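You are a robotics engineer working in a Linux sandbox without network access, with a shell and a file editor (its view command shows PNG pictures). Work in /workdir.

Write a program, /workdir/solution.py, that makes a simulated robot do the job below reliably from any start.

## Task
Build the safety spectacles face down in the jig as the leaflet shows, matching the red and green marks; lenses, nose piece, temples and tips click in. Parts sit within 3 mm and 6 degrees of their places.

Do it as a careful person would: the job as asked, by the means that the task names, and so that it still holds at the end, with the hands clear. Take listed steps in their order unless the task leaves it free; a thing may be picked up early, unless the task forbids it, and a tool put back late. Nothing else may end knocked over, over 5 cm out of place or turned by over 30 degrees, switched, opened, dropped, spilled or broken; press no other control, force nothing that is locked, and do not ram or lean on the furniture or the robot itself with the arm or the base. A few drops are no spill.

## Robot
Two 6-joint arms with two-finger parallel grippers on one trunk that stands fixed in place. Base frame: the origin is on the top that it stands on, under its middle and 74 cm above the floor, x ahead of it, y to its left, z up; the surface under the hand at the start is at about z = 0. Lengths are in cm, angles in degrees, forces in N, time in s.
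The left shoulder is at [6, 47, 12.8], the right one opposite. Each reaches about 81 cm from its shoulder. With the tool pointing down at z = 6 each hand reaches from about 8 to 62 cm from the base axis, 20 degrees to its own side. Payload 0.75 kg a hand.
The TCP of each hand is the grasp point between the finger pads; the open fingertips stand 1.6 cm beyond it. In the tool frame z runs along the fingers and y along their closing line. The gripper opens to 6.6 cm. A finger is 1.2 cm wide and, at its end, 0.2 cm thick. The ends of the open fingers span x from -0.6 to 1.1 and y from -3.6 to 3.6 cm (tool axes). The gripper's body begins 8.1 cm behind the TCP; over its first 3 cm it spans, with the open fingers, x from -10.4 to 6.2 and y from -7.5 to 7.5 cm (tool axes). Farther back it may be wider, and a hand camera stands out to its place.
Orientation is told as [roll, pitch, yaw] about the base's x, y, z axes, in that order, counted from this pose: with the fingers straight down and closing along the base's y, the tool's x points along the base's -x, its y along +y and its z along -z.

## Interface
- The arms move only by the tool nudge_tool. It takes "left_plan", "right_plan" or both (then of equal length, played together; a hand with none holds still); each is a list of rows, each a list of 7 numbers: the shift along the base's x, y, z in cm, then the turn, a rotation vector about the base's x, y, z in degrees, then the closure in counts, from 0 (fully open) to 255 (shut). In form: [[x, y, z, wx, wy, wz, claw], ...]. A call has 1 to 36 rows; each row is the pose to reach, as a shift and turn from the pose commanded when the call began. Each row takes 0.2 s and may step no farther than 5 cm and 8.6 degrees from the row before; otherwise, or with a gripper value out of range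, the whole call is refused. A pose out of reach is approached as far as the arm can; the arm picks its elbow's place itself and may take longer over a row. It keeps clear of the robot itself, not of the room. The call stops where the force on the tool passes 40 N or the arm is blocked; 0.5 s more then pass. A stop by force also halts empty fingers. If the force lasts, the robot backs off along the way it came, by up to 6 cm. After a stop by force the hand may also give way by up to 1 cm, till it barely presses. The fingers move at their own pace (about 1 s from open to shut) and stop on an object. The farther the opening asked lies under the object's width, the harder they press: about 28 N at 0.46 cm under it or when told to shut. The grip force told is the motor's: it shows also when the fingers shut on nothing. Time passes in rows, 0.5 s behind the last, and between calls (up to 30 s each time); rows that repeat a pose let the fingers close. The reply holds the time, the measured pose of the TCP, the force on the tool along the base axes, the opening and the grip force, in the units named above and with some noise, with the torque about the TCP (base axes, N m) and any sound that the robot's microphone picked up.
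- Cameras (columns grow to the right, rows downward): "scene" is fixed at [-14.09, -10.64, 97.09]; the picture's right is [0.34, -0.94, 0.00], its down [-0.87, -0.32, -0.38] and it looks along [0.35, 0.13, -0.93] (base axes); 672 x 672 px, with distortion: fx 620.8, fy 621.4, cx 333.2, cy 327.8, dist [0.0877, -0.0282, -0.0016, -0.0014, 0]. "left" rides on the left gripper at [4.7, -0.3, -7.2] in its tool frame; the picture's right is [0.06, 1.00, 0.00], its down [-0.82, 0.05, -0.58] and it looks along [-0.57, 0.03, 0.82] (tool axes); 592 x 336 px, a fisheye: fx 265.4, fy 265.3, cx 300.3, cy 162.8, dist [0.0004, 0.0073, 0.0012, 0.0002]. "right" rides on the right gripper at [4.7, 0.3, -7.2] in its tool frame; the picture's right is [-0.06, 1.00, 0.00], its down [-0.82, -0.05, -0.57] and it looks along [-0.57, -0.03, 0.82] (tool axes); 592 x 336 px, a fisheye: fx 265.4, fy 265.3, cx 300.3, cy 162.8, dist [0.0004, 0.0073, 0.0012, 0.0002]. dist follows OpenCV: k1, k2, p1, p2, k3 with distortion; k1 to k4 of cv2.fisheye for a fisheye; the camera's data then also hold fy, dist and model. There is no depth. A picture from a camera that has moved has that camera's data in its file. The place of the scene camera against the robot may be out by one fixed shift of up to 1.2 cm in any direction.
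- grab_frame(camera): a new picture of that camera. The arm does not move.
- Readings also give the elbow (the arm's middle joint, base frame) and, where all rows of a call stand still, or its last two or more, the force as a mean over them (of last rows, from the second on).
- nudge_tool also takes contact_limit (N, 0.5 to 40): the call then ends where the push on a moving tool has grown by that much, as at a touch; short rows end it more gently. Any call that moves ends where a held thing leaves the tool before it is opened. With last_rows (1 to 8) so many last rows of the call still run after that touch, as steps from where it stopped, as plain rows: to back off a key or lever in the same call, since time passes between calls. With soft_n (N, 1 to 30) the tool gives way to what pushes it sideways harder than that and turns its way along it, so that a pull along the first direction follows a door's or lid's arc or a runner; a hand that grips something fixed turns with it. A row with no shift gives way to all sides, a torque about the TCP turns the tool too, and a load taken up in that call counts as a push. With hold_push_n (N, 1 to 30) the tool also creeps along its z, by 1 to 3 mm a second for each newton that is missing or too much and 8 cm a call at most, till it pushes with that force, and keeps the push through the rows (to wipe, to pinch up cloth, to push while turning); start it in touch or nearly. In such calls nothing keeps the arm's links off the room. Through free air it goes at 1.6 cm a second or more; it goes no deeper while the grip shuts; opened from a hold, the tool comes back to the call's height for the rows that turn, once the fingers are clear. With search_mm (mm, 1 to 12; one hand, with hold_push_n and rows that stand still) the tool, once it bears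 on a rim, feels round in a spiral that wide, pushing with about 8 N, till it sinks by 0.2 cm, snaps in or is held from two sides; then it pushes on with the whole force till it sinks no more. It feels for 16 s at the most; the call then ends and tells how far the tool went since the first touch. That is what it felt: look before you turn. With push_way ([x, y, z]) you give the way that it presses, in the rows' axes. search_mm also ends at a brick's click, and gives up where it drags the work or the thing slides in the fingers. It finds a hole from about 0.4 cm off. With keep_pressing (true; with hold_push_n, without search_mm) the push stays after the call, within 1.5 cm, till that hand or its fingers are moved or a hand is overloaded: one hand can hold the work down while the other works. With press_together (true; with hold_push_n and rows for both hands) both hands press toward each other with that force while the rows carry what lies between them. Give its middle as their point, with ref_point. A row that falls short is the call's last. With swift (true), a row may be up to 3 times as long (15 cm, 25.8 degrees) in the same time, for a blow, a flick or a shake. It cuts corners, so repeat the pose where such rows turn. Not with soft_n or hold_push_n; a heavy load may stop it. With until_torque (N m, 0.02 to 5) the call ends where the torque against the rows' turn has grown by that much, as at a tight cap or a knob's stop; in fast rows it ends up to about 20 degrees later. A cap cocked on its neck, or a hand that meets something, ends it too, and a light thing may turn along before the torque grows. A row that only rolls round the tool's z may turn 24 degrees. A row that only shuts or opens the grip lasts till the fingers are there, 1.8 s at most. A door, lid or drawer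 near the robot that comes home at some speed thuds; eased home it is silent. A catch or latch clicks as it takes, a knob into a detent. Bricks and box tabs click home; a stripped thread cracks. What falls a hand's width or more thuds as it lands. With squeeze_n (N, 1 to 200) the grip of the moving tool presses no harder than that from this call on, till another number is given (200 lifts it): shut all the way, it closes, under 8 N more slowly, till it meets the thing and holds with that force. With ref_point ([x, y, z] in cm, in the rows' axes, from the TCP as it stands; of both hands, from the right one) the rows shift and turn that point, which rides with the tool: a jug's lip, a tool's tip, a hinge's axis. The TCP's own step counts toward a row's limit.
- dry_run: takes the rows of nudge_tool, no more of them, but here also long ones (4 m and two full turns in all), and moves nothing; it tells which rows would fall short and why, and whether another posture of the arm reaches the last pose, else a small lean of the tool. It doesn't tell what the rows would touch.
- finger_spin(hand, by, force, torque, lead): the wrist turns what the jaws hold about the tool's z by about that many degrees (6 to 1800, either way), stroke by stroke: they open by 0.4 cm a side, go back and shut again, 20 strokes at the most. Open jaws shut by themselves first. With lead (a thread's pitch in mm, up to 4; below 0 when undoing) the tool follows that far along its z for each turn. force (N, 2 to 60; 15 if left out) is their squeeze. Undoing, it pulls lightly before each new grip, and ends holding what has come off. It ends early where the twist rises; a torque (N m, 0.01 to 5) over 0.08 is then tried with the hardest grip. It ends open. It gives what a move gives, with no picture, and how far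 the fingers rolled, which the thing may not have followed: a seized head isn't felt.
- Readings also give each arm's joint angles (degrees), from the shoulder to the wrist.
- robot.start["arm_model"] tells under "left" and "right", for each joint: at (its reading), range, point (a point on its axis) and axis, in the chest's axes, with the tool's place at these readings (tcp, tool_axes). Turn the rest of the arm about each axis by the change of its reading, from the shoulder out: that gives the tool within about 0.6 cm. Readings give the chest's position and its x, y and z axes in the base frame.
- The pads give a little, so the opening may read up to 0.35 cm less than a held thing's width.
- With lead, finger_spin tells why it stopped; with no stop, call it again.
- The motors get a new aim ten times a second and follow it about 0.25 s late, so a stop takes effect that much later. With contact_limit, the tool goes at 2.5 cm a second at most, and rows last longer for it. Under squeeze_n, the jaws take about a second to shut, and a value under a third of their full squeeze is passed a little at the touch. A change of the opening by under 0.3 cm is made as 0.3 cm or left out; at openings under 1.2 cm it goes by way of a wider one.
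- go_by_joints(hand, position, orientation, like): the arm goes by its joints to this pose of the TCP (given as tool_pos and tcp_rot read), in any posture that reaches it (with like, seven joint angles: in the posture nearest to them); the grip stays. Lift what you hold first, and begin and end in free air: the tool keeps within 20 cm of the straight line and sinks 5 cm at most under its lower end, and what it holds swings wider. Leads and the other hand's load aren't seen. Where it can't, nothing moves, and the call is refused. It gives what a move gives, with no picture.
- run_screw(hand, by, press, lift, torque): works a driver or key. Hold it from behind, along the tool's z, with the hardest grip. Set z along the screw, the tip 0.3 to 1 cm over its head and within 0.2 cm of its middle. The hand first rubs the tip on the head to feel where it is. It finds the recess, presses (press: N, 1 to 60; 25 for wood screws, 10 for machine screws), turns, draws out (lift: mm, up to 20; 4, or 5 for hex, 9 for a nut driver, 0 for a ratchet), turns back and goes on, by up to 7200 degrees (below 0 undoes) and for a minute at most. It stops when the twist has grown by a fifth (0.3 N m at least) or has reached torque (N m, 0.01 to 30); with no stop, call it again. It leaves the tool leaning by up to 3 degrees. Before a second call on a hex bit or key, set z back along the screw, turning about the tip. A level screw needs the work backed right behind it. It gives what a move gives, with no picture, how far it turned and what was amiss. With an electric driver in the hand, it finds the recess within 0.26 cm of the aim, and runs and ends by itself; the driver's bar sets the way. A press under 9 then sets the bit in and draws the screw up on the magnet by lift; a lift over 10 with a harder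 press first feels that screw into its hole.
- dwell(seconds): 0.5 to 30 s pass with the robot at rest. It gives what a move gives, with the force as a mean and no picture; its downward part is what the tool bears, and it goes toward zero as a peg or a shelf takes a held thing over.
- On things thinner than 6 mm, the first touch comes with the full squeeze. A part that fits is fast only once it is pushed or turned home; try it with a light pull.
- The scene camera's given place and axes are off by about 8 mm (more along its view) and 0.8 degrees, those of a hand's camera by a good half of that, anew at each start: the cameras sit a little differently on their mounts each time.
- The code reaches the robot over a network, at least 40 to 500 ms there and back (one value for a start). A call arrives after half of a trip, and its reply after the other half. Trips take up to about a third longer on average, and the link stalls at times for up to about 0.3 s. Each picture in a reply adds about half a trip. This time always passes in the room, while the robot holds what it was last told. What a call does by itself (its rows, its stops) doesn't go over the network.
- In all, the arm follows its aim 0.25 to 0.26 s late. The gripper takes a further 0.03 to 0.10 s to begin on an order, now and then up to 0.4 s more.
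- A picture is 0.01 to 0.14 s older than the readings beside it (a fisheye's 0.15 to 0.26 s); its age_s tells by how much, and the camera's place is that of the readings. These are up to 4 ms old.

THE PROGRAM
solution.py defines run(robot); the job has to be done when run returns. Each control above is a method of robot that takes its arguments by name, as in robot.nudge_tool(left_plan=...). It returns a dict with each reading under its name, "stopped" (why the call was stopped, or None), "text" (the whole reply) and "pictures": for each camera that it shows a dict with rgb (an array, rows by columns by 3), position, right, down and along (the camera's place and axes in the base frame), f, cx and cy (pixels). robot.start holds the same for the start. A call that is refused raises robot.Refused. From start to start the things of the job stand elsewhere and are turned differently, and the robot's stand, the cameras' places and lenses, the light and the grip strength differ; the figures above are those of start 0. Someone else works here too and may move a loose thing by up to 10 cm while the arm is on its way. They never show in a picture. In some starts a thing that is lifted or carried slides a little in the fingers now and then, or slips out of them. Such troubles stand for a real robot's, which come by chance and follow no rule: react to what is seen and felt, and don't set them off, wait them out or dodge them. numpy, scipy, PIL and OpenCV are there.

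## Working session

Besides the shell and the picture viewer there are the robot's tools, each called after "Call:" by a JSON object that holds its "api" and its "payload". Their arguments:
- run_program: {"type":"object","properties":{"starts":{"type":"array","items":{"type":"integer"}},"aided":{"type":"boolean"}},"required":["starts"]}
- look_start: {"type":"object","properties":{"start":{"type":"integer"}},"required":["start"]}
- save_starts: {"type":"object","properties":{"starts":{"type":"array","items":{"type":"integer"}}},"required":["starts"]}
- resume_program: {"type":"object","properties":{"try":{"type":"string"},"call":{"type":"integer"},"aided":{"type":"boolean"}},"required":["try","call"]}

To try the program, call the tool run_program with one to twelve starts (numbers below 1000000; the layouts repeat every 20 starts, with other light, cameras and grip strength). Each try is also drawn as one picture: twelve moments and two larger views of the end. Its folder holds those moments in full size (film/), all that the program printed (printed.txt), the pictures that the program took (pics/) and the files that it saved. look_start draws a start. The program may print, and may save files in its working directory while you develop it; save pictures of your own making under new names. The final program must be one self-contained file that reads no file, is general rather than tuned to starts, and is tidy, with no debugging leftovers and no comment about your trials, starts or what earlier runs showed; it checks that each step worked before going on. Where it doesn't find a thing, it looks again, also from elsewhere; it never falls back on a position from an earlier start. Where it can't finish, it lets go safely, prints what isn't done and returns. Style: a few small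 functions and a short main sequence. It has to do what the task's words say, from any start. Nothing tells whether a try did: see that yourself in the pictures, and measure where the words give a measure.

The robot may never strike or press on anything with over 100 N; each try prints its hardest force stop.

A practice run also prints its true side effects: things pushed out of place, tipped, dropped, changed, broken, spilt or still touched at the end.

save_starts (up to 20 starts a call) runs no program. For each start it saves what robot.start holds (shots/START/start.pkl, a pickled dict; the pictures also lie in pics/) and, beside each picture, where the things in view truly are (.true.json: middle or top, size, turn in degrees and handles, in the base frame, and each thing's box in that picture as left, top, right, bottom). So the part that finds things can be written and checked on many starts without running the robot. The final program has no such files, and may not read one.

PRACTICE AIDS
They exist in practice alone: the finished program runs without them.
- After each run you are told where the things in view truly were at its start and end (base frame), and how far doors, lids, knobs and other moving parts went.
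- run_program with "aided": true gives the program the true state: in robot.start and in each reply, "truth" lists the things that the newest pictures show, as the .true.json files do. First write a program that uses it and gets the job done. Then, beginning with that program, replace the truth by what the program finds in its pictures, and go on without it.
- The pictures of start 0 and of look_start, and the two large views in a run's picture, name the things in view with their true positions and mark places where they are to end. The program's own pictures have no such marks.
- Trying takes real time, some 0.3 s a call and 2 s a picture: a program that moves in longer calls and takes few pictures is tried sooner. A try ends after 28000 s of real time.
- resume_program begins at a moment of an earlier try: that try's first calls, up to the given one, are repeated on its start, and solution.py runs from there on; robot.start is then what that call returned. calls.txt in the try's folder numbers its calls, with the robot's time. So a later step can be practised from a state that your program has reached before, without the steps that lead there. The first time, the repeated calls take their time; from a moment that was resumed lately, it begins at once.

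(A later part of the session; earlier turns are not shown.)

```bash
cd /workdir; cat src/7_cell.py
```

```text
# ---------------------------------------------------------------- the cell

# A pinch closes along the y of its frame, the fingertips `depth` beyond its origin; it serves best at `pitch`.
Pinch = namedtuple('Pinch', 'origin turn width depth pitch cost')
# Areas bound a part's outline in square cm; on a table it rests at one of its `rolls`. At `mouth` over its seat it first
# meets what takes it. If it has `play`, it drops into place from that far aside and from under `low`; if not, it is held
# till it clicks.
Kind = namedtuple('Kind', 'material areas rolls mouth play low pinches')
ALONG_X, ALONG_Y = (0, 0, 90), (0, 0, 0)
FRAME = Kind('blue', (6, 45), (0,), .6, .25, .85, (
    Pinch((BRIDGE_X, 0, .3), ALONG_X, 1.26, .1, -12, 0), *(Pinch((0, 3.3 * s, .3), ALONG_X, 4.8, .1, -12, 4) for s in (1, -1))))
LENS = Kind('amber', (5, 26), (0,), .25, .2, 1.1, (Pinch((0, 0, .3), ALONG_X, 3.89, .05, -15, 0),))
NOSE = Kind('grey', (1.5, 9), (0,), .52, 0, 0, (
    Pinch((.15, 0, .5), ALONG_Y, 1.52, .2, -10, 0), Pinch((.1, 0, .19), (90, 0, 0), 1.42, .35, 0, 2),
    *(Pinch((.2, .22 * s, .22), (45 * s, 0, 0), 1.72, .3, 0, 2) for s in (1, -1))))
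TEMPLE = Kind('blue', (1, 11), (90, -90), .82, 0, 0, (
    Pinch((0, 0, 3.6), ALONG_Y, .39, .6, -35, 0), Pinch((0, 0, 3.4), ALONG_X, .88, .35, -40, 1),
    Pinch((0, 0, 4.8), ALONG_X, .88, .35, -40, 3), Pinch((0, 0, 7.5), ALONG_X, .72, .35, -40, 9)))
SHIELD = Kind('clear', (1.5, 14), (90, -90), 10.45, .4, 7.5, (
    Pinch((-1.38, 0, .85), ALONG_X, 4.02, .35, -40, 0), Pinch((0, 0, 1.2), ALONG_Y, .78, .4, -35, 4)))
TIP = Kind('orange', (1, 8), (90, -90), 1.66, 0, 0, (
    Pinch((0, 0, 1.2), ALONG_X, 1.01, .35, -50, 0), Pinch((0, 0, 1.2), ALONG_Y, .61, .5, -50, 4)))


class Part(Body):
    """A part of the spectacles, which belongs at `place` on `home`. Its shape is None while it has to be found."""

    def __init__(self, world, name, kind, model, home, place):
        super().__init__(world, name, np.eye(4))
        self.kind, self.model, self.home, self.place = kind, model, home, place
        self.colour, self.radius = name.split()[0], norm(np.ptp(model.wire, axis=0)) / 2
        self.clicked, self.misses, self.rolls = False, 0, kind.rolls

    def seat(self, offset=(0, 0, 0)):
        return self.home.T @ pose(np.add(self.place, offset))

    def height(self):
        return (inv(self.seat()) @ self.T)[2, 3]

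    def mouth(self):
        """How high over its seat the held part first meets what takes it; with a lens, the fingers may do so before."""
        if self.kind is not LENS:
            return self.kind.mouth
        return max(self.kind.mouth, .4 - apply(inv(self.T) @ self.base.T, Bulk(self.base.jaws(0)).wire)[:, 2].min())

    def near_seat(self, aside, above, turn):
        way = gap(inv(self.seat()) @ self.T, np.eye(4))
        return bool(self.shape) and norm(way[:2]) < aside and abs(way[2]) < above and norm(way[3:]) < turn

    def supports(self):
        """The parts that it is built on."""
        return [*self.home.supports(), self.home] if isinstance(self.home, Part) else []

    def seen(self):
        return (self.match or 0) > (.35 if self.kind is SHIELD else .5)

    def done(self):
        if self.kind is FRAME or self.kind is SHIELD:
            return not isinstance(self.base, Hand) and self.near_seat(*((.25, .17, 2.5) if self.kind is FRAME else (.3, .3, 9)))
        return self.clicked


class Cell:
    """The robot's two hands, the bench and the parts, these in the order in which they go in."""

    def __init__(self, robot):
        self.robot, self.world, self.parts = robot, World(), []
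        world = self.world
        self.hands = [Hand(robot, world, side) for side in ('left', 'right')]
        self.overhead = Body(world, 'scene camera', View(robot.start['pictures']['scene']).T)
        world.loosen(self.overhead, .7, .6)
        Body(world, 'stand', np.eye(4), stand_shape()).tracked = False
        self.bench = Body(world, 'bench', pose((26, 0, 0)), bench_shape())
        world.loosen(self.bench, (6, 9, .1), (.05, .05, 1))
        self.leaflet = Body(world, 'leaflet', np.eye(4))
        frame = self.frame = self.add('frame', FRAME, frame_shape(), self.bench, (0, 0, 3.01),
                                      (-3.5, 25.02, 2.4), (.4, .3, .03), (.5, .5, 2))
        for colour, side in SIDES.items():
            self.add(colour + ' lens', LENS, lens_shape(colour), frame, (0, RIM_Y * side, .29), (6, 25.02 + 5 * side, 2.6))
        self.add('nose piece', NOSE, nose_shape(), frame, (BRIDGE_X, 0, .59), (-3, -30.02, 1.43))
        temples = {side: self.add(colour + ' temple', TEMPLE, temple_shape(colour), frame, (SOCKET_X, SOCKET_Y * side, .28),
                                  (4.97, -20.02 + 2.5 * side, .6), .03, (.5, 1, 1)) for colour, side in reversed(SIDES.items())}
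        for colour, side in reversed(SIDES.items()):
            self.add(colour + ' side shield', SHIELD, shield_shape(), temples[side], (0, 0, .8),
                     (-2.5, -20.02 + 2.5 * side, 1.43), .02, (.5, .5, 2))
        for colour, side in SIDES.items():
            self.add(colour + ' side ear tip', TIP, tip_shape(), temples[side], (0, 0, 9.59),
                     (5.03, -30.02 - 2.5 * side, 1.43), .03, (1, 3, 2))

    def add(self, name, kind, model, home, place, holder, *play):
        """A part is first looked for at its holder in the tray; where that leaves it little play, by its edges."""
        part = self.world.put(Part(self.world, name, kind, model, home, place), self.bench, self.bench.T @ pose(holder))
        if play:
            part.shape = model
            self.world.loosen(part, *play)
        self.parts.append(part)
        return part

    def settle(self):
        """Finds the bench and the leaflet in the start's pictures."""
        world, leaflet = self.world, self.leaflet
        views = [(View(self.robot.start['pictures'][name]), camera)
                 for name, camera in (('scene', self.overhead), *((h.side, h.camera) for h in self.hands))]
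        for (view, camera), fingers in zip(views, ([], *([h] for h in self.hands))):
            world.fit(view, camera, fingers + [self.bench])
        world.put(leaflet, self.bench, self.bench.T @ pose((16, -6, 0))).shape = leaflet_shape()
        known = world.remember()
        world.loosen(leaflet, (3, 6, .2), (.3, 1, 12))
        for view, camera in views:
            world.fit(view, camera, [leaflet])
        found = leaflet.T
        world.recall(known)
        leaflet.T, leaflet.tracked = found, False

    def nudged(self):
        """Admits that the frame may have shifted between its pins."""
        self.world.loosen(self.frame, (.04, .04, .005), (.03, .05, .3))

    def level(self):
        """A frame that is between the pins lies flat on the jig."""
        world, frame = self.world, self.frame
        x, y, *_, yaw = gap(frame.T, frame.seat())
        world.move(frame, pose((x, y, 0)) @ frame.seat() @ pose(turn=(0, 0, yaw)) @ inv(frame.T))
        for part in world.riders(frame):
            world.loosen(world.put(part, part.base, part.T), .02, .1 if part is frame else 1)
        self.nudged()

    def park(self, hand):
        if not hand.parked:
            side = np.sign(hand.shoulder[1])
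            hand.travel(hold((27, 44 * side, 24), (0, 0, -20 * side)), 2)
            hand.parked = True

    def use(self, hand):
        """Clears the bench for this hand."""
        for other in self.hands:
            if other is not hand:
                self.park(other)
        return hand

    def face(self, hand, target, distance, tilt, earlier):
        """Brings the hand's camera to see a point, across the lines of sight from the earlier places; False if it cannot."""
        eye, lines = (inv(hand.T) @ hand.camera.T)[:3, 3], [(place - target) / norm(place - target) for place in earlier]
        obstacles, bulk, choices = self.world.obstacles(hand), hand.bulk(FULL_WIDTH), []
        for yaw, pitch, far in product(range(0, 360, 20), range(-45, 16, 15), (distance, distance + 4, distance + 8)):
            T = pose(target, (0, pitch, yaw)) @ DOWN @ pose(-eye - far * np.array([-.37, 0, .93]))
            angles, sight = hand.posture(T, .5), (apply(T, eye) - target) / far
            if angles is not None and all(norm(sight - line) > .5 for line in lines) and (room := obstacles.room(bulk, T, 2.5)) > 1.8:
                hidden = 1.5 - obstacles.distance(target + np.linspace(2.5, far, 30)[:, None] * sight, 1.5)
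                alike = sum((sight[:2] @ line[:2]) ** 2 for line in lines)
                choices.append((norm(angles - hand.angles) / 2 + abs(pitch - tilt) / 30 + far / 5 + hidden + 8 * alike - room, T))
        if choices:
            hand.travel(min(choices, key=lambda choice: choice[0])[1], 1.2)
            if hand.width < FULL_WIDTH - .5:
                hand.grip(FULL_WIDTH)
        return bool(choices)

    def look_at(self, target, distance, earlier=()):
        """The view of a point by the nearer hand, if it gets there: first from above, then from the side."""
        hand = self.use(min(self.hands, key=lambda h: norm(h.shoulder - target) + 6 * h.parked))
        return [(hand.look(), hand.camera)] if self.face(hand, target, distance, -30 * len(earlier), earlier) else []

    def helpers(self, hand, target):
        """The other hand, if it can watch this one's work from the side."""
        return [other for other in self.hands if other is not hand and self.face(other, target, 17, -30, [hand.camera.T[:3, 3]])]

    def leads(self, part):
        """Places where a lost part may be: where it was, and what the scene camera and the hands show of its colour."""
        last = np.append(part.T[:2, 3], np.clip(part.T[2, 3], 1, 3))
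        if part.kind is not NOSE or part.base is not self.bench:
            yield last
        for hand in self.hands:
            self.park(hand)
        view = View(self.robot.grab_frame(camera='scene')['pictures']['scene'])
        self.world.fit(view, self.overhead, [self.bench])
        usual = np.mean(part.kind.areas)
        found = sorted(patches(self.world, view, self.overhead, part),
                       key=lambda patch: norm(patch.place - last) / 25 + abs(np.log(patch.area / usual)))
        yield from (patch.place for patch in found[:3])
        stations = [np.array((x, y, 1.)) for x in (9, 25, 40) for y in (-38, -14, 10, 34)]
        for station in sorted(stations, key=lambda station: norm(station - last)):
            for view, camera in self.look_at(station, 28):
                yield from [patch.place for patch in patches(self.world, view, camera, part) if norm(patch.place - station) < 16]

    def examine(self, part, place):
        """Looks at a place from two sides; if the part lies there, it is known from then on."""
        eyes, seen = [], []
        while len(seen) < 2 and len(eyes) < 3:
            for view, camera in self.look_at(place, 11 + 2.2 * part.radius, eyes) or [(None, None)]:
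                near = [p for p in patches(self.world, view, camera, part) if norm(p.place - place) < 6] if view else []
            if not near:
                return False
            patch = min(near, key=lambda p: norm(p.place - place))
            eyes.append(camera.T[:3, 3])
            seen += [patch] * int(norm(patch.place - place) < 3.5)
            place = patch.place
        T, agreement = recognise(part, seen, self.world.random) if len(seen) > 1 else (None, 0)
        if agreement > .55:
            self.world.move(part, T @ inv(part.T))
            self.world.put(part, self.bench, T).shape = part.model
            self.world.loosen(part, (.2, .2, .6), 5, pose_from_axes(place, camera.T[:3, :3].T))
            self.world.fit(view, camera, [part])
            sunk = -self.world.obstacles(part).distance(apply(part.T, part.model.wire), 0)
            self.world.move(part, pose((0, 0, min(sunk, .5))))
            part.shape = part.model if part.seen() else None
        return bool(part.shape)

    def find(self, part):
        expect(any(self.examine(part, place) for place in self.leads(part)), 'it is nowhere to be seen')
```

```bash
cd /workdir; cat src/8_skills.py
```

```text
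# ---------------------------------------------------------------- choosing grips

# T is the tool's pose on the part. The grip lasts down to `slide` over the seat; if that is None, it does not get there.
Grip = namedtuple('Grip', 'cost hand T pinch opening slide')
TRIES = 8
LIFT = 3.5
DETOUR = 35  # what it costs to lay a part down and take it anew
ASIDE = [(0, 0), (0, 0), (0, .06), (0, -.06), (.06, 0), (-.06, 0), (0, .12), (0, -.12)]  # from the seat, try by try


def laid(T, roll, slant):
    """The turn nearest to that roll in which a part, held by this grip, leaves the hand no more slanted than that."""
    along = (pose(turn=(roll, 0, 0)) @ T)[:3, 2]
    axis, tilt = np.cross(-along, (0, 0, 1)), np.radians(max(0, lean(-along) - slant))
    return screw((0, 0, 0, *axis / (norm(axis) + 1e-9) * tilt)) @ pose(turn=(roll, 0, 0)), tilt


def pinches(cell, part):
    """The pinches on a part and on what has clicked into it, each with its frame on the part."""
    for rider in cell.world.riders(part):
        if rider is part or rider.clicked:
            yield from ((pinch, inv(part.T) @ rider.T @ pose(pinch.origin, pinch.turn)) for pinch in rider.kind.pinches)


def grips(cell, part):
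    """All the grips that a hand reaches, each with its cost."""
    for (pinch, origin), flip, pitch in product(pinches(cell, part), (0, 180), range(-180, 180, 5)):
        T = origin @ hold((0, 0, 0), (0, pitch, flip)) @ pose((0, 0, pinch.depth))
        pick, slant = part.T @ T, lean(-(part.T @ T)[:3, 2])
        for hand in cell.hands if slant < 62 else ():
            cost = pinch.cost + max(0, slant - 45) / 5 + hand.strain(pick, backed(pick), raised(pick, LIFT))
            if cost == np.inf:
                continue
            costs = {slide: 1.5 * slide + abs(pitch - pinch.pitch) / 8 + hand.strain(*seat_poses(part, T, slide))
                     for slide in ((2.5, 6.5) if part.kind is SHIELD else (.25,)) if abs(pitch) < 66}
            costs[None] = DETOUR + 14 * min(laid(T, roll, 45)[1] for roll in part.rolls) + slant / 20
            for slide, (shallow, margin) in product(costs, ((0, 1.4), (0, .7), (.15, .7), (.3, .7), (.45, .7), (.6, .7))):
                if costs[slide] < np.inf and shallow < pinch.depth + .3:
                    yield Grip(cost + costs[slide] + 6 * shallow - margin, hand, T @ pose((0, 0, -shallow)), pinch,
                               pinch.width + margin, slide)


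def seat_poses(part, T, slide):
    low = part.seat((0, 0, slide)) @ T
    return low, backed(low), part.seat((0, 0, part.kind.mouth + 2.5)) @ T


def cheapest_grip(cell, part):
    others = cell.world.obstacles(part, *cell.hands)
    own = Bulk([(rider.shape, inv(part.T) @ rider.T) for rider in cell.world.riders(part) if rider.shape])
    for grip in sorted(grips(cell, part), key=lambda grip: grip.cost):
        poses = [part.T @ grip.T, backed(part.T @ grip.T), *(seat_poses(part, grip.T, grip.slide) if grip.slide else ())]
        if all(grip.hand.clears(others, T, grip.opening) for T in poses) and grip.hand.clears(own, grip.T, grip.pinch.width + .3):
            return grip
    return Grip(np.inf, *[None] * 5)


def choose_grip(cell, part):
    grip = cheapest_grip(cell, part)
    if grip.slide or part.kind is not TEMPLE:
        return grip
    part.T = part.T @ pose(turn=(0, 0, 180))  # a temple is the same either way round
    return cheapest_grip(cell, part)


def grip_if(cell, part, moved, T):
    """The best grip on a part, were that other part, or itself, at pose T."""
    moved.T, T = T, moved.T
    grip, moved.T = choose_grip(cell, part), T
    return grip


def next_part(cell):
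    """The first part that is not in yet; of a pair, the one that leaves the better grips for both."""
    def cost(first, second):
        return choose_grip(cell, first).cost + grip_if(cell, second, first, first.seat()).cost

    waiting = sorted((part for part in cell.parts if not part.done()), key=lambda part: part.base not in cell.hands)
    pair = [part for part in waiting if part.kind is waiting[0].kind and part.shape and part.base is cell.bench]
    if len(pair) == 2 and cost(*pair[::-1]) < cost(*pair) - 1:
        return pair[1]
    return waiting[0] if waiting else None


# ---------------------------------------------------------------- handling parts

def confirm(hand, part):
    """Looks whether the part still lies where it is thought to."""
    hand.look(part)
    if not part.seen():
        part.shape = None
        raise Trouble('it is not where it was')


def holds(hand, part):
    return part.base is hand and hand.width > part.grip.pinch.width / 2 - .05


def take(cell, part):
    grip = part.grip = choose_grip(cell, part)
    if not grip.hand:
        part.shape = None
        raise Trouble('there is no room to grip it')
    hand = cell.use(grip.hand)
    hand.grip(grip.opening)
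    hand.travel(backed(part.T @ grip.T))
    confirm(hand, part)
    expect(not part.done(), 'it is in its seat after all')
    hand.go(backed(part.T @ grip.T, .4), .25)
    confirm(hand, part)
    hand.go(part.T @ grip.T @ pose((0, 0, .12 * part.misses)), .09, tries=14)
    hand.grip(0)
    if not -.45 < hand.width - grip.pinch.width < .3:
        hand.grip(grip.opening)
        hand.withdraw()
        cell.world.loosen(part, .3, 4)
        part.misses += 1
        raise Trouble('the fingers missed it')
    part.base, part.misses = hand, 0
    aside = apply(inv(hand.T) @ part.T @ grip.T, PAD)[1]
    cell.world.move(part, pose(-aside * hand.T[:3, 1]))
    cell.world.loosen(part, (.08, .04, .08), (2, 3, 2), hand.T @ pose(PAD))
    hand.lift(LIFT)
    check_load(cell, part)


def check_load(cell, part, helpers=()):
    hand = part.base
    expect(holds(hand, part), 'it slipped out of the fingers')
    cell.world.loosen(part, (.02, .005, .02), (.2, 1, .2), hand.T @ pose(PAD))
    for onlooker in (hand, *helpers):
        onlooker.look(*part.supports())


def carried(part, offset):
    """The tool's pose that brings the part that far from its seat."""
    return part.seat(offset) @ inv(part.T) @ part.base.T


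def reaches_seat(part):
    """Whether the hand can bring the part to its seat as it has come to lie in the fingers."""
    hand, slide = part.base, part.grip.slide
    return slide and all(hand.posture(T) is not None for T in seat_poses(part, inv(part.T) @ hand.T, slide))


def hover(cell, part, aside, helpers):
    """Brings the part just over the mouth of its seat, from above, so that the joints' slack is taken up."""
    hand, mouth = part.base, part.mouth()
    hand.go(carried(part, (*aside, mouth + 2.5)), .3)
    check_load(cell, part, helpers)
    hand.step(carried(part, (*aside, mouth + 2.1)))
    hand.sink(part, part.seat((*aside, mouth + 1.5)), .25, 10)
    if norm(gap(part.seat(), part.T)[3:]) > .7:
        hand.step(carried(part, (*aside, min(part.height() - .2, mouth + 1.3))))
    hand.sink(part, part.seat((*aside, mouth + .9)), .25, 10)
    check_load(cell, part, helpers)
    hand.sink(part, part.seat((*aside, mouth + .25)), .2, 10, care=8)
    hand.lead = np.zeros(3)


def lay(hand, part, aside):
    """Lowers the frame till it touches, and a lens till it nearly does."""
    hand.sink(part, part.seat((*aside, part.mouth() + .15 if part.kind is LENS else 0)), .12, 3, give=.25)


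def thread(hand, part, aside):
    """Slides a shield down its temple."""
    if engage(hand, part, aside, give=1):
        hand.sink(part, part.seat((*aside, part.grip.slide)), .55, 4)


def plug(hand, part, aside):
    """Pushes a part in till it clicks; a tip's temple would give way to feeling round."""
    if not engage(hand, part, aside, give=1 if part.kind is TIP else .35) and part.kind is not TIP:
        hand.relax()
        hand.feel()
    if part.near_seat(.35, part.kind.mouth - .17, 10):
        hand.sink(part, part.seat((*aside, -.5)), .25, 28, give=6)


def engage(hand, part, aside, give):
    hand.sink(part, part.seat((*aside, part.kind.mouth - .4)), .15, 4.5, give)
    return hand.world.clicked or part.height() < part.kind.mouth - .17


def back_out(cell, part):
    hand = part.base
    hand.lift(max(1, part.kind.mouth + 2.5 - part.height()))
    cell.world.loosen(part, (.05, .01, .05), (.5, 2, .5), hand.T @ pose(PAD))


def insert(cell, part):
    """Tries the part in its seat, each time a little farther from where that is seen to be, and lets it go there."""
    hand, mouth = part.base, part.kind.mouth
    enter = {FRAME: lay, LENS: lay, SHIELD: thread}.get(part.kind, plug)
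    cell.use(hand).travel(carried(part, (0, 0, mouth + 2.7)))
    helpers = cell.helpers(hand, part.seat((0, 0, mouth + .5))[:3, 3])
    for aside in ASIDE:
        hover(cell, part, aside, helpers)
        enter(hand, part, aside)
        hand.relax()
        if part is not cell.frame:
            cell.nudged()
        if part.kind.play and not cell.world.clicked:
            check_load(cell, part, helpers)
        if cell.world.clicked or part.near_seat(part.kind.play, part.kind.low, 7):
            return leave(cell, part, helpers)
        back_out(cell, part)
    raise Trouble('it does not go in')


def let_go(part, base):
    hand, part.base = part.base, base
    hand.grip(part.grip.opening)
    hand.withdraw()


def leave(cell, part, helpers):
    """Lets go of a part in or over its seat, and looks where it has come to rest."""
    hand = part.base
    let_go(part, part.home)
    cell.world.move(part, part.seat() @ inv(part.T))
    for rider in cell.world.riders(part):
        cell.world.loosen(cell.world.put(rider, rider.base, rider.T), .03, 1)
    if not cell.world.clicked:
        cell.world.loosen(part, (.08, .08, .1), 1)
    inspect(cell, part, (hand, *helpers))


def inspect(cell, part, onlookers):
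    """A part that has not clicked and does not show at its seat counts as lost."""
    matches = []
    for onlooker in onlookers:
        onlooker.look(*part.supports(), *[part] * (not cell.world.clicked))
        matches.append(part.seen())
    if not cell.world.clicked and not any(matches):
        part.shape = None


def press(cell, lens):
    """Pushes a lens home with the shut fingertips, drawing it to the middle of its rim as they bear on it."""
    hand = lens.grip.hand
    touch = raised(lens.grip.T, .25)
    spot = pose((lens.T - lens.seat())[:3, 3]) @ lens.seat() @ touch
    cell.use(hand).grip(0)
    hand.travel(raised(spot, 2), .3)
    hand.step(raised(spot, 1.4))
    hand.sink(hand, raised(spot, .3), .25, 10)
    hand.lead = np.zeros(3)
    hand.sink(hand, raised(spot, -.8), .2, 3)
    hand.sink(hand, raised(lens.seat() @ touch, -.8), .3, 25, give=6, care=5)
    hand.relax()
    hand.lift(3)
    if cell.world.clicked:
        cell.world.put(lens, lens.home, lens.seat())
    cell.world.loosen(lens, *((.03, 1) if cell.world.clicked else (.2, 3)))
    cell.nudged()
    inspect(cell, lens, [hand])


def resting_places(cell, part):
    """Free places on the table where the hand can lay its part, in random order: cost, the tool's pose, the part's at rest."""
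    hand, grip, random = part.base, inv(part.T) @ part.base.T, cell.world.random
    obstacles, bulk = cell.world.obstacles(hand), hand.bulk(part.grip.opening)
    for x, y, yaw, slant in random.uniform((9, -48, 0, 25), (48, 48, 360, 70), (20000, 4)):
        spot, roll = pose((x, y, 0), (0, 0, yaw)), random.choice(part.rolls)
        turn, tilt = laid(grip, roll, slant)
        rest, tilted = (raised(spot @ T, -apply(T, part.model.wire)[:, 2].min()) for T in (pose(turn=(roll, 0, 0)), turn))
        tool, around = tilted @ grip, apply(rest, part.model.wire) * (1, 1, 0) + (0, 0, 3)
        cost = hand.strain(tool, raised(tool, 3)) + 25 * tilt + norm(rest[:3, 3] - cell.bench.T[:3, 3]) / 15
        if (cost < np.inf and obstacles.distance(around, 3) > 2.8 and hand.clears(obstacles, raised(tool, .4), part.grip.opening)
                and obstacles.room(bulk, raised(tool, 2.5), 3) > 2):
            yield cost, tool, rest


def best_place(cell, part):
    """The tool's pose that lays the part where it is best taken up again; if no place serves, it is to be turned over next."""
    choices = []
    for cost, tool, rest in sorted(islice(resting_places(cell, part), 200), key=lambda place: place[0])[:100]:
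        if sum(direct for _, direct, _, _ in choices) < 5:
            again = grip_if(cell, part, part, rest)
            choices.append((cost + again.cost, bool(again.slide), rest, tool))
    expect(choices, 'there is no free place to lay it down')
    _, direct, rest, tool = min(choices, key=lambda choice: choice[0])
    if not direct:
        part.rolls = [-90 * round(rest[2, 1])]
    return tool


def set_down(cell, part):
    hand, goal = part.base, best_place(cell, part)
    hand.travel(raised(goal, 2.5))
    hand.look()
    hand.step(raised(goal, 1.5))
    hand.sink(hand, raised(goal, .6), .3, 10)
    hand.lead = np.zeros(3)
    hand.sink(hand, raised(goal, -1), .2, 4.5, give=.5)
    hand.relax()
    let_go(part, None)
    part.shape = None


def mount(cell, part):
    """Brings one part from wherever it is into its seat, or at least into a better position for that."""
    cell.world.clicked = False
    if not part.shape:
        cell.find(part)
    if part.base in cell.hands or not (part.done() or part.kind is LENS and part.near_seat(.2, .25, 5)):
        if part.base not in cell.hands:
            take(cell, part)
        if not reaches_seat(part):
            return set_down(cell, part)
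        insert(cell, part)
    if part.kind is LENS and not cell.world.clicked and part.near_seat(.8, .6, 10):
        press(cell, part)
    part.clicked = cell.world.clicked
    expect(part.done(), 'it is not in its seat')
    if part is cell.frame:
        cell.level()


def recover(cell, part):
    """After a trouble the hand gets clear of the seat; what has left it lies there or has to be found again."""
    hand = part.base
    if hand in cell.hands:
        hand.grip(0)
        at_seat = part.near_seat(.6, part.kind.mouth + .5, 15)
        if cell.world.clicked or at_seat and not holds(hand, part):
            leave(cell, part, ())
        elif at_seat:
            back_out(cell, part)
        elif not holds(hand, part):
            part.base = part.shape = None
            hand.lift(3)
    part.clicked = cell.world.clicked


def attempt(cell, step, thing):
    """Runs a step; True unless it met with trouble."""
    try:
        step(cell, thing)
        return True
    except (Trouble, cell.robot.Refused) as trouble:
        print(f'{thing.name}: {trouble}')
        return False


def run(robot):
    cell = Cell(robot)
    cell.settle()
    tries = dict.fromkeys(cell.parts, 0)
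    while (part := next_part(cell)) and tries[part] < TRIES:
        tries[part] += 1
        if not attempt(cell, mount, part):
            attempt(cell, recover, part)
    if part and part.base in cell.hands:
        attempt(cell, set_down, part)
    for hand in cell.hands:
        attempt(cell, Cell.park, hand)
    missing = [part.name for part in cell.parts if not part.done()]
    print('Not done: ' + ', '.join(missing) if missing else 'The spectacles are built.')
```

```bash
cd /workdir; cat dev/dbg.py dev/x3.py dev/mk.sh dev/ed.py dev/sum.sh dev/off.py dev/mk_cell.py dev/ov.py dev/f4.py
```

```text
import pickle as _pk, time as _tm, traceback as _tb
np.set_printoptions(precision=2, suppress=True, linewidth=200)
SNAPS = []; CALLS = []; VERBOSE = True; LOG = []; MARKS = {}; TRUTH = {}; CELL = [None]; NOW = [0, 0.]; STATE = None; ONLY = None
SEEN = []; HIST = []
def true_of(p):
    key = p.name.split()[-1]; est = apply(p.T, (p.model.wire.min(0) + p.model.wire.max(0)) / 2)
    c = [t for t in SEEN if key in t['name'] and (key not in ('lens', 'temple') or t['name'].startswith(p.colour))]
    if not c: return None
    t = min(c, key=lambda t: norm(np.array(t['centre']) - est)); return est - t['centre'], t
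def terr(p):
    a = true_of(p)
    if a is None: return '(unseen)'
    b = true_of(p.home) if isinstance(p.home, Part) else None
    return '(err %s tilt %s yaw %s z %s)' % (a[0] - (b[0] if b else 0), a[1].get('tilt'), a[1]['yaw'], a[1]['centre'][2])
def log(*a): LOG.append('%4d %5.0f ' % tuple(NOW) + ' '.join(map(str, a)))
def short(n): return ''.join(x[:3] for x in n.split() if x not in ('side', 'ear'))
def world_state(w): return dict(cov=w.cov.copy(), bodies={b.name: (None if b.T is None else b.T.copy(), getattr(b, 'base', None) and b.base.name, getattr(b, 'angles', None), getattr(b, 'width', None), b.match, b.shape is not None) for b in w.bodies})
def rel(a, b):
    T = inv(a.T if hasattr(a, 'T') and not isinstance(a, np.ndarray) else a) @ (b if isinstance(b, np.ndarray) else b.T)
    return np.r_[T[:3, 3], Rotation.from_matrix(T[:3, :3]).as_euler('xyz', degrees=True)]
_vinit = View.__init__
def vinit(s, p): _vinit(s, p); s.pic = p
View.__init__ = vinit
def snapping(f):
    def g(w, view, camera, bodies, *a):
        if getattr(w, 'inner', 0): return f(w, view, camera, bodies, *a)
        before = world_state(w); t = _tm.process_time(); w.inner = 1
        try: f(w, view, camera, bodies, *a)
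        finally: w.inner = 0
        pic = dict(view.pic); pic['rgb'] = cv2.imencode('.jpg', np.asarray(pic['rgb'], np.uint8), [1, 97, cv2.IMWRITE_JPEG_SAMPLING_FACTOR, cv2.IMWRITE_JPEG_SAMPLING_FACTOR_444])[1]
        SNAPS.append((pic, camera.name, [b.name for b in bodies], before, world_state(w)))
        watch = [d[0] for d in (a[0] if a else [])]
        moved = ''.join(' |%s moved %s' % (short(b.name), rel(inv(before['bodies'][camera.name][0]) @ before['bodies'][b.name][0], inv(camera.T) @ b.T)) for b in dict.fromkeys(watch))
        log('   look', len(SNAPS) - 1, camera.name[:1], '%.1fs' % (_tm.process_time() - t), ' '.join('%s:%.2f' % (short(b.name), b.match) for b in bodies if b.match is not None and (b.match < .6 or b.name in ('bench', 'frame') or b in watch or len(bodies) < 3)), moved)
    return g
World.fit = snapping(World.fit); World.observe = snapping(World.observe)
class Counted:
    def __init__(s, robot, start=None): s.robot, s.Refused = robot, robot.Refused; s.start = start or robot.start
    def __getattr__(s, k):
        def call(**kw):
            r = getattr(s.robot, k)(**kw); NOW[0] += 1; NOW[1] = r.get('time_s', NOW[1])
            CALLS.append((NOW[0], k, kw, {a: b for a, b in r.items() if a not in ('pictures', 'text', 'truth')}, {n: [p[x] for x in ('position', 'right', 'down', 'along')] for n, p in (r.get('pictures') or {}).items()}))
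            for t in r.get('truth') or []: TRUTH[t['name']] = t
            if r.get('truth'): SEEN[:] = r['truth']; HIST.append((NOW[0], r['truth']))
            if r.get('heard') or r.get('stopped'): log('   !!', r.get('heard'), r.get('stopped'))
            if 'search_mm' in kw: log('   search', [l for l in r['text'].split('\n') if not l.startswith(('left', 'right', 'chest', 'time', 'truth'))][:3])
            return r
        return call
def mark(c, name):
    extra = {b.name: {k: v for k, v in vars(b).items() if isinstance(v, (np.ndarray, int, float, str, bool, np.floating, np.integer, np.bool_)) and k != 'slot'} for b in c.world.bodies}
    MARKS[name] = (NOW[0], world_state(c.world), extra); log('MARK', name)
def restore(w, st):
    D = {b.name: b for b in w.bodies}; w.cov = st['cov'].copy()
    for n, (T, base, ang, width, match, known) in st['bodies'].items():
        b = D[n]; b.T = None if T is None else T.copy(); b.base = D.get(base); b.match = match
        if hasattr(b, 'model'): b.shape = b.model if known else None
        if n == 'leaflet': b.shape = (b.shape or leaflet_shape()) if known else None; b.tracked = False
        if ang is not None: b.angles = ang
        if width is not None: b.width = width
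    return D
def state_of(a):
    out = []
    for x in a:
        if isinstance(x, Part): out += [short(x.name), rel(x.seat(), x), terr(x)]
        elif isinstance(x, Hand): out += [x.side[0], 'w%.2f' % x.width] + ([rel(x.load()[0].seat(), x.load()[0])] if x.load() and not any(isinstance(y, Part) for y in a) else [])
    return out
def gtext(r): return '%s %s w%.2f open %.1f %s' % (r.hand.side, 'direct' if r.slide else 'STAGE', r.pinch.width, r.opening, rel(np.eye(4), r.T @ pose(PAD) @ DOWN).round(1))
def traced(f, entry=False):
    def g(*a, **k):
        t = _tm.process_time()
        try: r = f(*a, **k)
        except Trouble as e: log(' ', f.__name__, 'TROUBLE', e); raise
        show = (r.hand.side, 'direct' if r.slide else 'STAGE', 'w', r.pinch.width, 'open %.1f' % r.opening, rel(np.eye(4), r.T @ pose(PAD) @ DOWN), '%.1fs' % (_tm.process_time() - t)) if isinstance(r, Grip) else (rel(np.eye(4), r[0]), '%.2f' % r[1]) if f.__name__ == 'recognise' else (r,) if isinstance(r, (bool, np.bool_)) else ()
        log(' ', f.__name__, *show, *state_of(a), *([np.array(a[-1])] if f.__name__ in ('examine',) else []), *(['inhand', rel(a[1].T @ a[1].grip.T, a[1].grip.hand), 'grip', gtext(a[1].grip)] if f.__name__ == 'take' else []))
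        return r
    return g
for _n in 'take hover lay thread plug press set_down recognise leave recover'.split():
    if _n in globals(): globals()[_n] = traced(globals()[_n])
Cell.examine = traced(Cell.examine)
_face = Cell.face
def face(c, hand, target, *a):
    r = _face(c, hand, target, *a); s = hand.camera.T[:3, 3] - target
    log('  face', hand.side[0], r, 'far %.0f az %.0f el %.0f' % (norm(s), np.degrees(np.arctan2(s[1], s[0])), 90 - lean(s))); return r
Cell.face = face
TRACE = []
_sink = Hand.sink
def sink(s, body, goal, *a, **k):
    n = NOW[0]; _sink(s, body, goal, *a, **k); TRACE.append((n, NOW[0], goal, body.T.copy(), a, k))
    log('    sink', NOW[0] - n, 'off', body.T[:3, 3] - goal[:3, 3], 'F', s.force.round(0), 'lead', s.lead)
Hand.sink = sink
_go = Hand.go
def go(s, goal, within=.4, *a, **k):
    n = NOW[0]; r = _go(s, goal, within, *a, **k)
    if np.min(within) < .15 or not r: log('   go', r, NOW[0] - n, rel(goal @ pose(PAD), s.T @ pose(PAD)), s.force.round(0))
    return r
Hand.go = go
DROP = {}; FAILS = {}; GIVE_UP = [99]
_play = Hand.play
def play(s, rows, **k):
    load = s.load(); name = load and short(load[0].name)
    if name and name in DROP and load[0].grip.slide and s.claw == 255 and np.any(rows):
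        plan = DROP[name]
        if plan < 1 and len(rows) > 8 or plan >= 1 and (load[0].near_seat(1, load[0].kind.mouth + plan, 20)):
            del DROP[name]
            if plan < 1: _play(s, rows[:int(len(rows) * plan) + 1], **k)
            log('DROP', name, load[0].T[:3, 3] - CELL[0].bench.T[:3, 3])
            s.claw = int(np.clip(255 * (1 - (s.width + 1.2) / FULL_WIDTH), 0, 255)); _play(s, [np.zeros(6)] * 6); raise Trouble('dropped on purpose')
    return _play(s, rows, **k)
Hand.play = play
_done = Part.done
Part.done = lambda p: _done(p) or any(FAILS.get(q, 0) >= GIVE_UP[0] for q in (p, *p.supports()))
_mount = mount
def mount(c, part):
    CELL[0] = c; name = short(part.name)
    if ONLY and name not in ONLY: raise SystemExit
    mark(c, name + str(sum(k.startswith(name) for k in MARKS)))
    try: _mount(c, part)
    except Trouble as e: log('TROUBLE', part.name, e); FAILS[part] = FAILS.get(part, 0) + 1 + 2 * ('nowhere' in str(e)); raise
    finally: log('END', short(part.name), _done(part), rel(part.seat(), part), terr(part), 'frame', rel(c.frame.seat(), c.frame), terr(c.frame))
_recover = recover
def recover(c, part):
    _recover(c, part)
    if FAILS.get(part, 0) >= GIVE_UP[0] and part.base in c.hands: set_down(c, part)
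_settle = Cell.settle
def settle(c):
    if not STATE: return _settle(c)
    n, st, extra = RESUME[1]; D = restore(c.world, st); NOW[0] = n
    for name, b in D.items(): vars(b).update(extra[name])
Cell.settle = settle
_run = run
def run(robot):
    global RESUME
    if STATE:
        import base64, zlib
        RESUME = _pk.loads(zlib.decompress(base64.b64decode(STATE)))
    robot = Counted(robot, STATE and RESUME[0])
    if 'plan_drops' in globals(): plan_drops(robot.start)
    try: _run(robot)
    except SystemExit: pass
    except Exception: log(_tb.format_exc()); raise
    finally:
        if CELL[0]:
            for p in CELL[0].parts: log('FINAL', short(p.name), _done(p), rel(p.seat(), p))
        open('log.txt', 'w').write('\n'.join(LOG) + '\n')
        _pk.dump((dict(robot.start), SNAPS), open('snaps.pkl', 'wb')); _pk.dump(CALLS, open('calls.pkl', 'wb')); _pk.dump(MARKS, open('marks.pkl', 'wb')); _pk.dump(TRACE, open('trace.pkl', 'wb')); _pk.dump(HIST, open('truth.pkl', 'wb'))

def plan_drops(start):
    r = np.random.default_rng(int(abs(start['left_tool_pos'][0] * 1e4 + start['right_tool_pos'][1] * 777)))
    names = ['fra', 'redlen', 'grelen', 'nospie', 'redtem', 'gretem', 'redshi', 'greshi', 'redtip', 'gretip']
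    p = np.array([.4, .6, .6, .8, 1, 1, 1.2, 1.2, 1.2, 1.2])
    for n in r.choice(names, 3, replace=False, p=p / p.sum()): DROP[str(n)] = r.uniform(.05, .99) if r.uniform() < .55 else r.uniform(1, 2.6)
    GIVE_UP[0] = 5; log('PLAN', DROP)
cd /workdir; cat src/*.py dev/dbg.py "$@" > solution.py; python -c "import ast;ast.parse(open('solution.py').read())"
S,V,W,F,A,C,K=('/workdir/src/'+n for n in ('2_shapes.py','3_view.py','4_world.py','5_find.py','6_arm.py','7_cell.py','8_skills.py'))
def sub(f,a,b):
    s=open(f).read(); assert s.count(a)==1,(f,a,s.count(a)); open(f,'w').write(s.replace(a,b))
def between(f,a,b,new):
    s=open(f).read(); i=s.index(a); j=s.index(b,i); open(f,'w').write(s[:i]+new+s[j:])
for d in $(ls -d /workdir/runs/$1_* | sort -t t -k3 -n); do echo "$(basename $d): $(awk '$3=="hover"{h++} $3=="search"{s++} $3=="press"{p++} $3=="DROP"{d="D"} /left the tool/&&$3=="!!"{d="S"} $3=="END"{printf "%s%s%s%s%s%s@%s ", $4, ($5=="True"?"+":"-"), (h>1?h:""), (s?"s"s:""), (p>1?"p"p:""), d, $2; h=s=p=0; d=""}' $d/log.txt)"; done
import glob,sys,pickle,os
sys.path.insert(0,'/workdir/dev')
for f in sorted(glob.glob('/workdir/src/*.py')): exec(compile(open(f).read(),f,'exec'))
exec(open('/workdir/dev/dbg.py').read())
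from sheet import sheet
class Fake:
    def __init__(s,start): s.start=start
def overlay(w,view,camera,s=2,bodies=None):
    im=cv2.resize(np.ascontiguousarray(np.asarray(view.pic['rgb'])[...,::-1]),None,fx=s,fy=s,interpolation=cv2.INTER_CUBIC)
    for b in bodies or w.bodies:
        g=b.solids() and w.sight(view,camera,b)
        if not g: continue
        miss,clear=view.locate(g[1],g[2],g[3],2)
        for p,m,c in zip(g[1],miss,clear): cv2.circle(im,tuple(np.round(((p+.5)*s-.5)*16).astype(int).tolist()),13,(255,0,255) if c>0 and abs(m)<1 else (0,255,255),-1,cv2.LINE_AA,4)
    return im
def snaps(run):
    start,S=pickle.load(open(f'/workdir/runs/{run}/snaps.pkl','rb'))
    for s in S: s[0]['rgb']=cv2.imdecode(s[0]['rgb'],1)
    return start,S
def shot(k): return pickle.load(open(f'/workdir/shots/{k}/start.pkl','rb'))
def truth(k):
    import json; D={}
    for f in glob.glob(f'/workdir/shots/{k}/pics/*.true.json'):
        for t in json.load(open(f))['things']: D.setdefault(t['name'],t)
    return D
exec(open('/workdir/dev/off.py').read())
def at_mark(run,name):
    start,_=pickle.load(open(f'/workdir/runs/{run}/snaps.pkl','rb')); M=pickle.load(open(f'/workdir/runs/{run}/marks.pkl','rb'))
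    c=Cell(Fake(start)); n,st,extra=M[name]; D=restore(c.world,st)
    for k,b in D.items(): vars(b).update(extra[k])
    return c,D
exec(open('/workdir/dev/off.py').read())
def load_cell(run):
    start,S=snaps(run); c=Cell(Fake(start)); return c,S
if __name__=='__main__':
    run=sys.argv[1]; cols=int(sys.argv[2]); s=float(sys.argv[3]); crop=[int(x*s) for x in eval(sys.argv[4])] if sys.argv[4]!='-' else None
    c,S=load_cell(run); ims=[]
    for a in sys.argv[5:]:
        k=int(a.strip('br')); pic,cam,names,before,after=S[k]; D=restore(c.world,before if 'b' in a else after); v=View(pic)
        im=overlay(c.world,v,D[cam],s,[c.overhead] if 'r' in a else None)
        if crop: im=im[crop[1]:crop[3],crop[0]:crop[2]]
        if v.fisheye: im=im[::-1,::-1].copy()
        cv2.putText(im,a+' '+cam[0],(4,16),0,.55,(0,255,255),2); ims.append(im)
    sheet(ims,'/tmp/a.png',cols,1.,rot=False)
exec(open('/workdir/dev/ov.py').read().split("if __name__")[0])
run=sys.argv[1]; c,S=load_cell(run)
for a in sys.argv[2:]:
    name,*ks=a.split(','); part=[p for p in c.parts if short(p.name)==name][0]; seen=[]
    for k in map(int,ks):
        pic,cam,names,before,after=S[k]; D=restore(c.world,after); v=View(pic); part.shape=None
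        P=list(patches(c.world,v,D[cam],part)); print(k,[(p.place,round(p.area,1)) for p in P]); 
        seen.append(min(P,key=lambda p:norm(p.pixel-v.centre)))
    T,a=recognise(part,seen,c.world.random); print(rel(np.eye(4),T),a)
```

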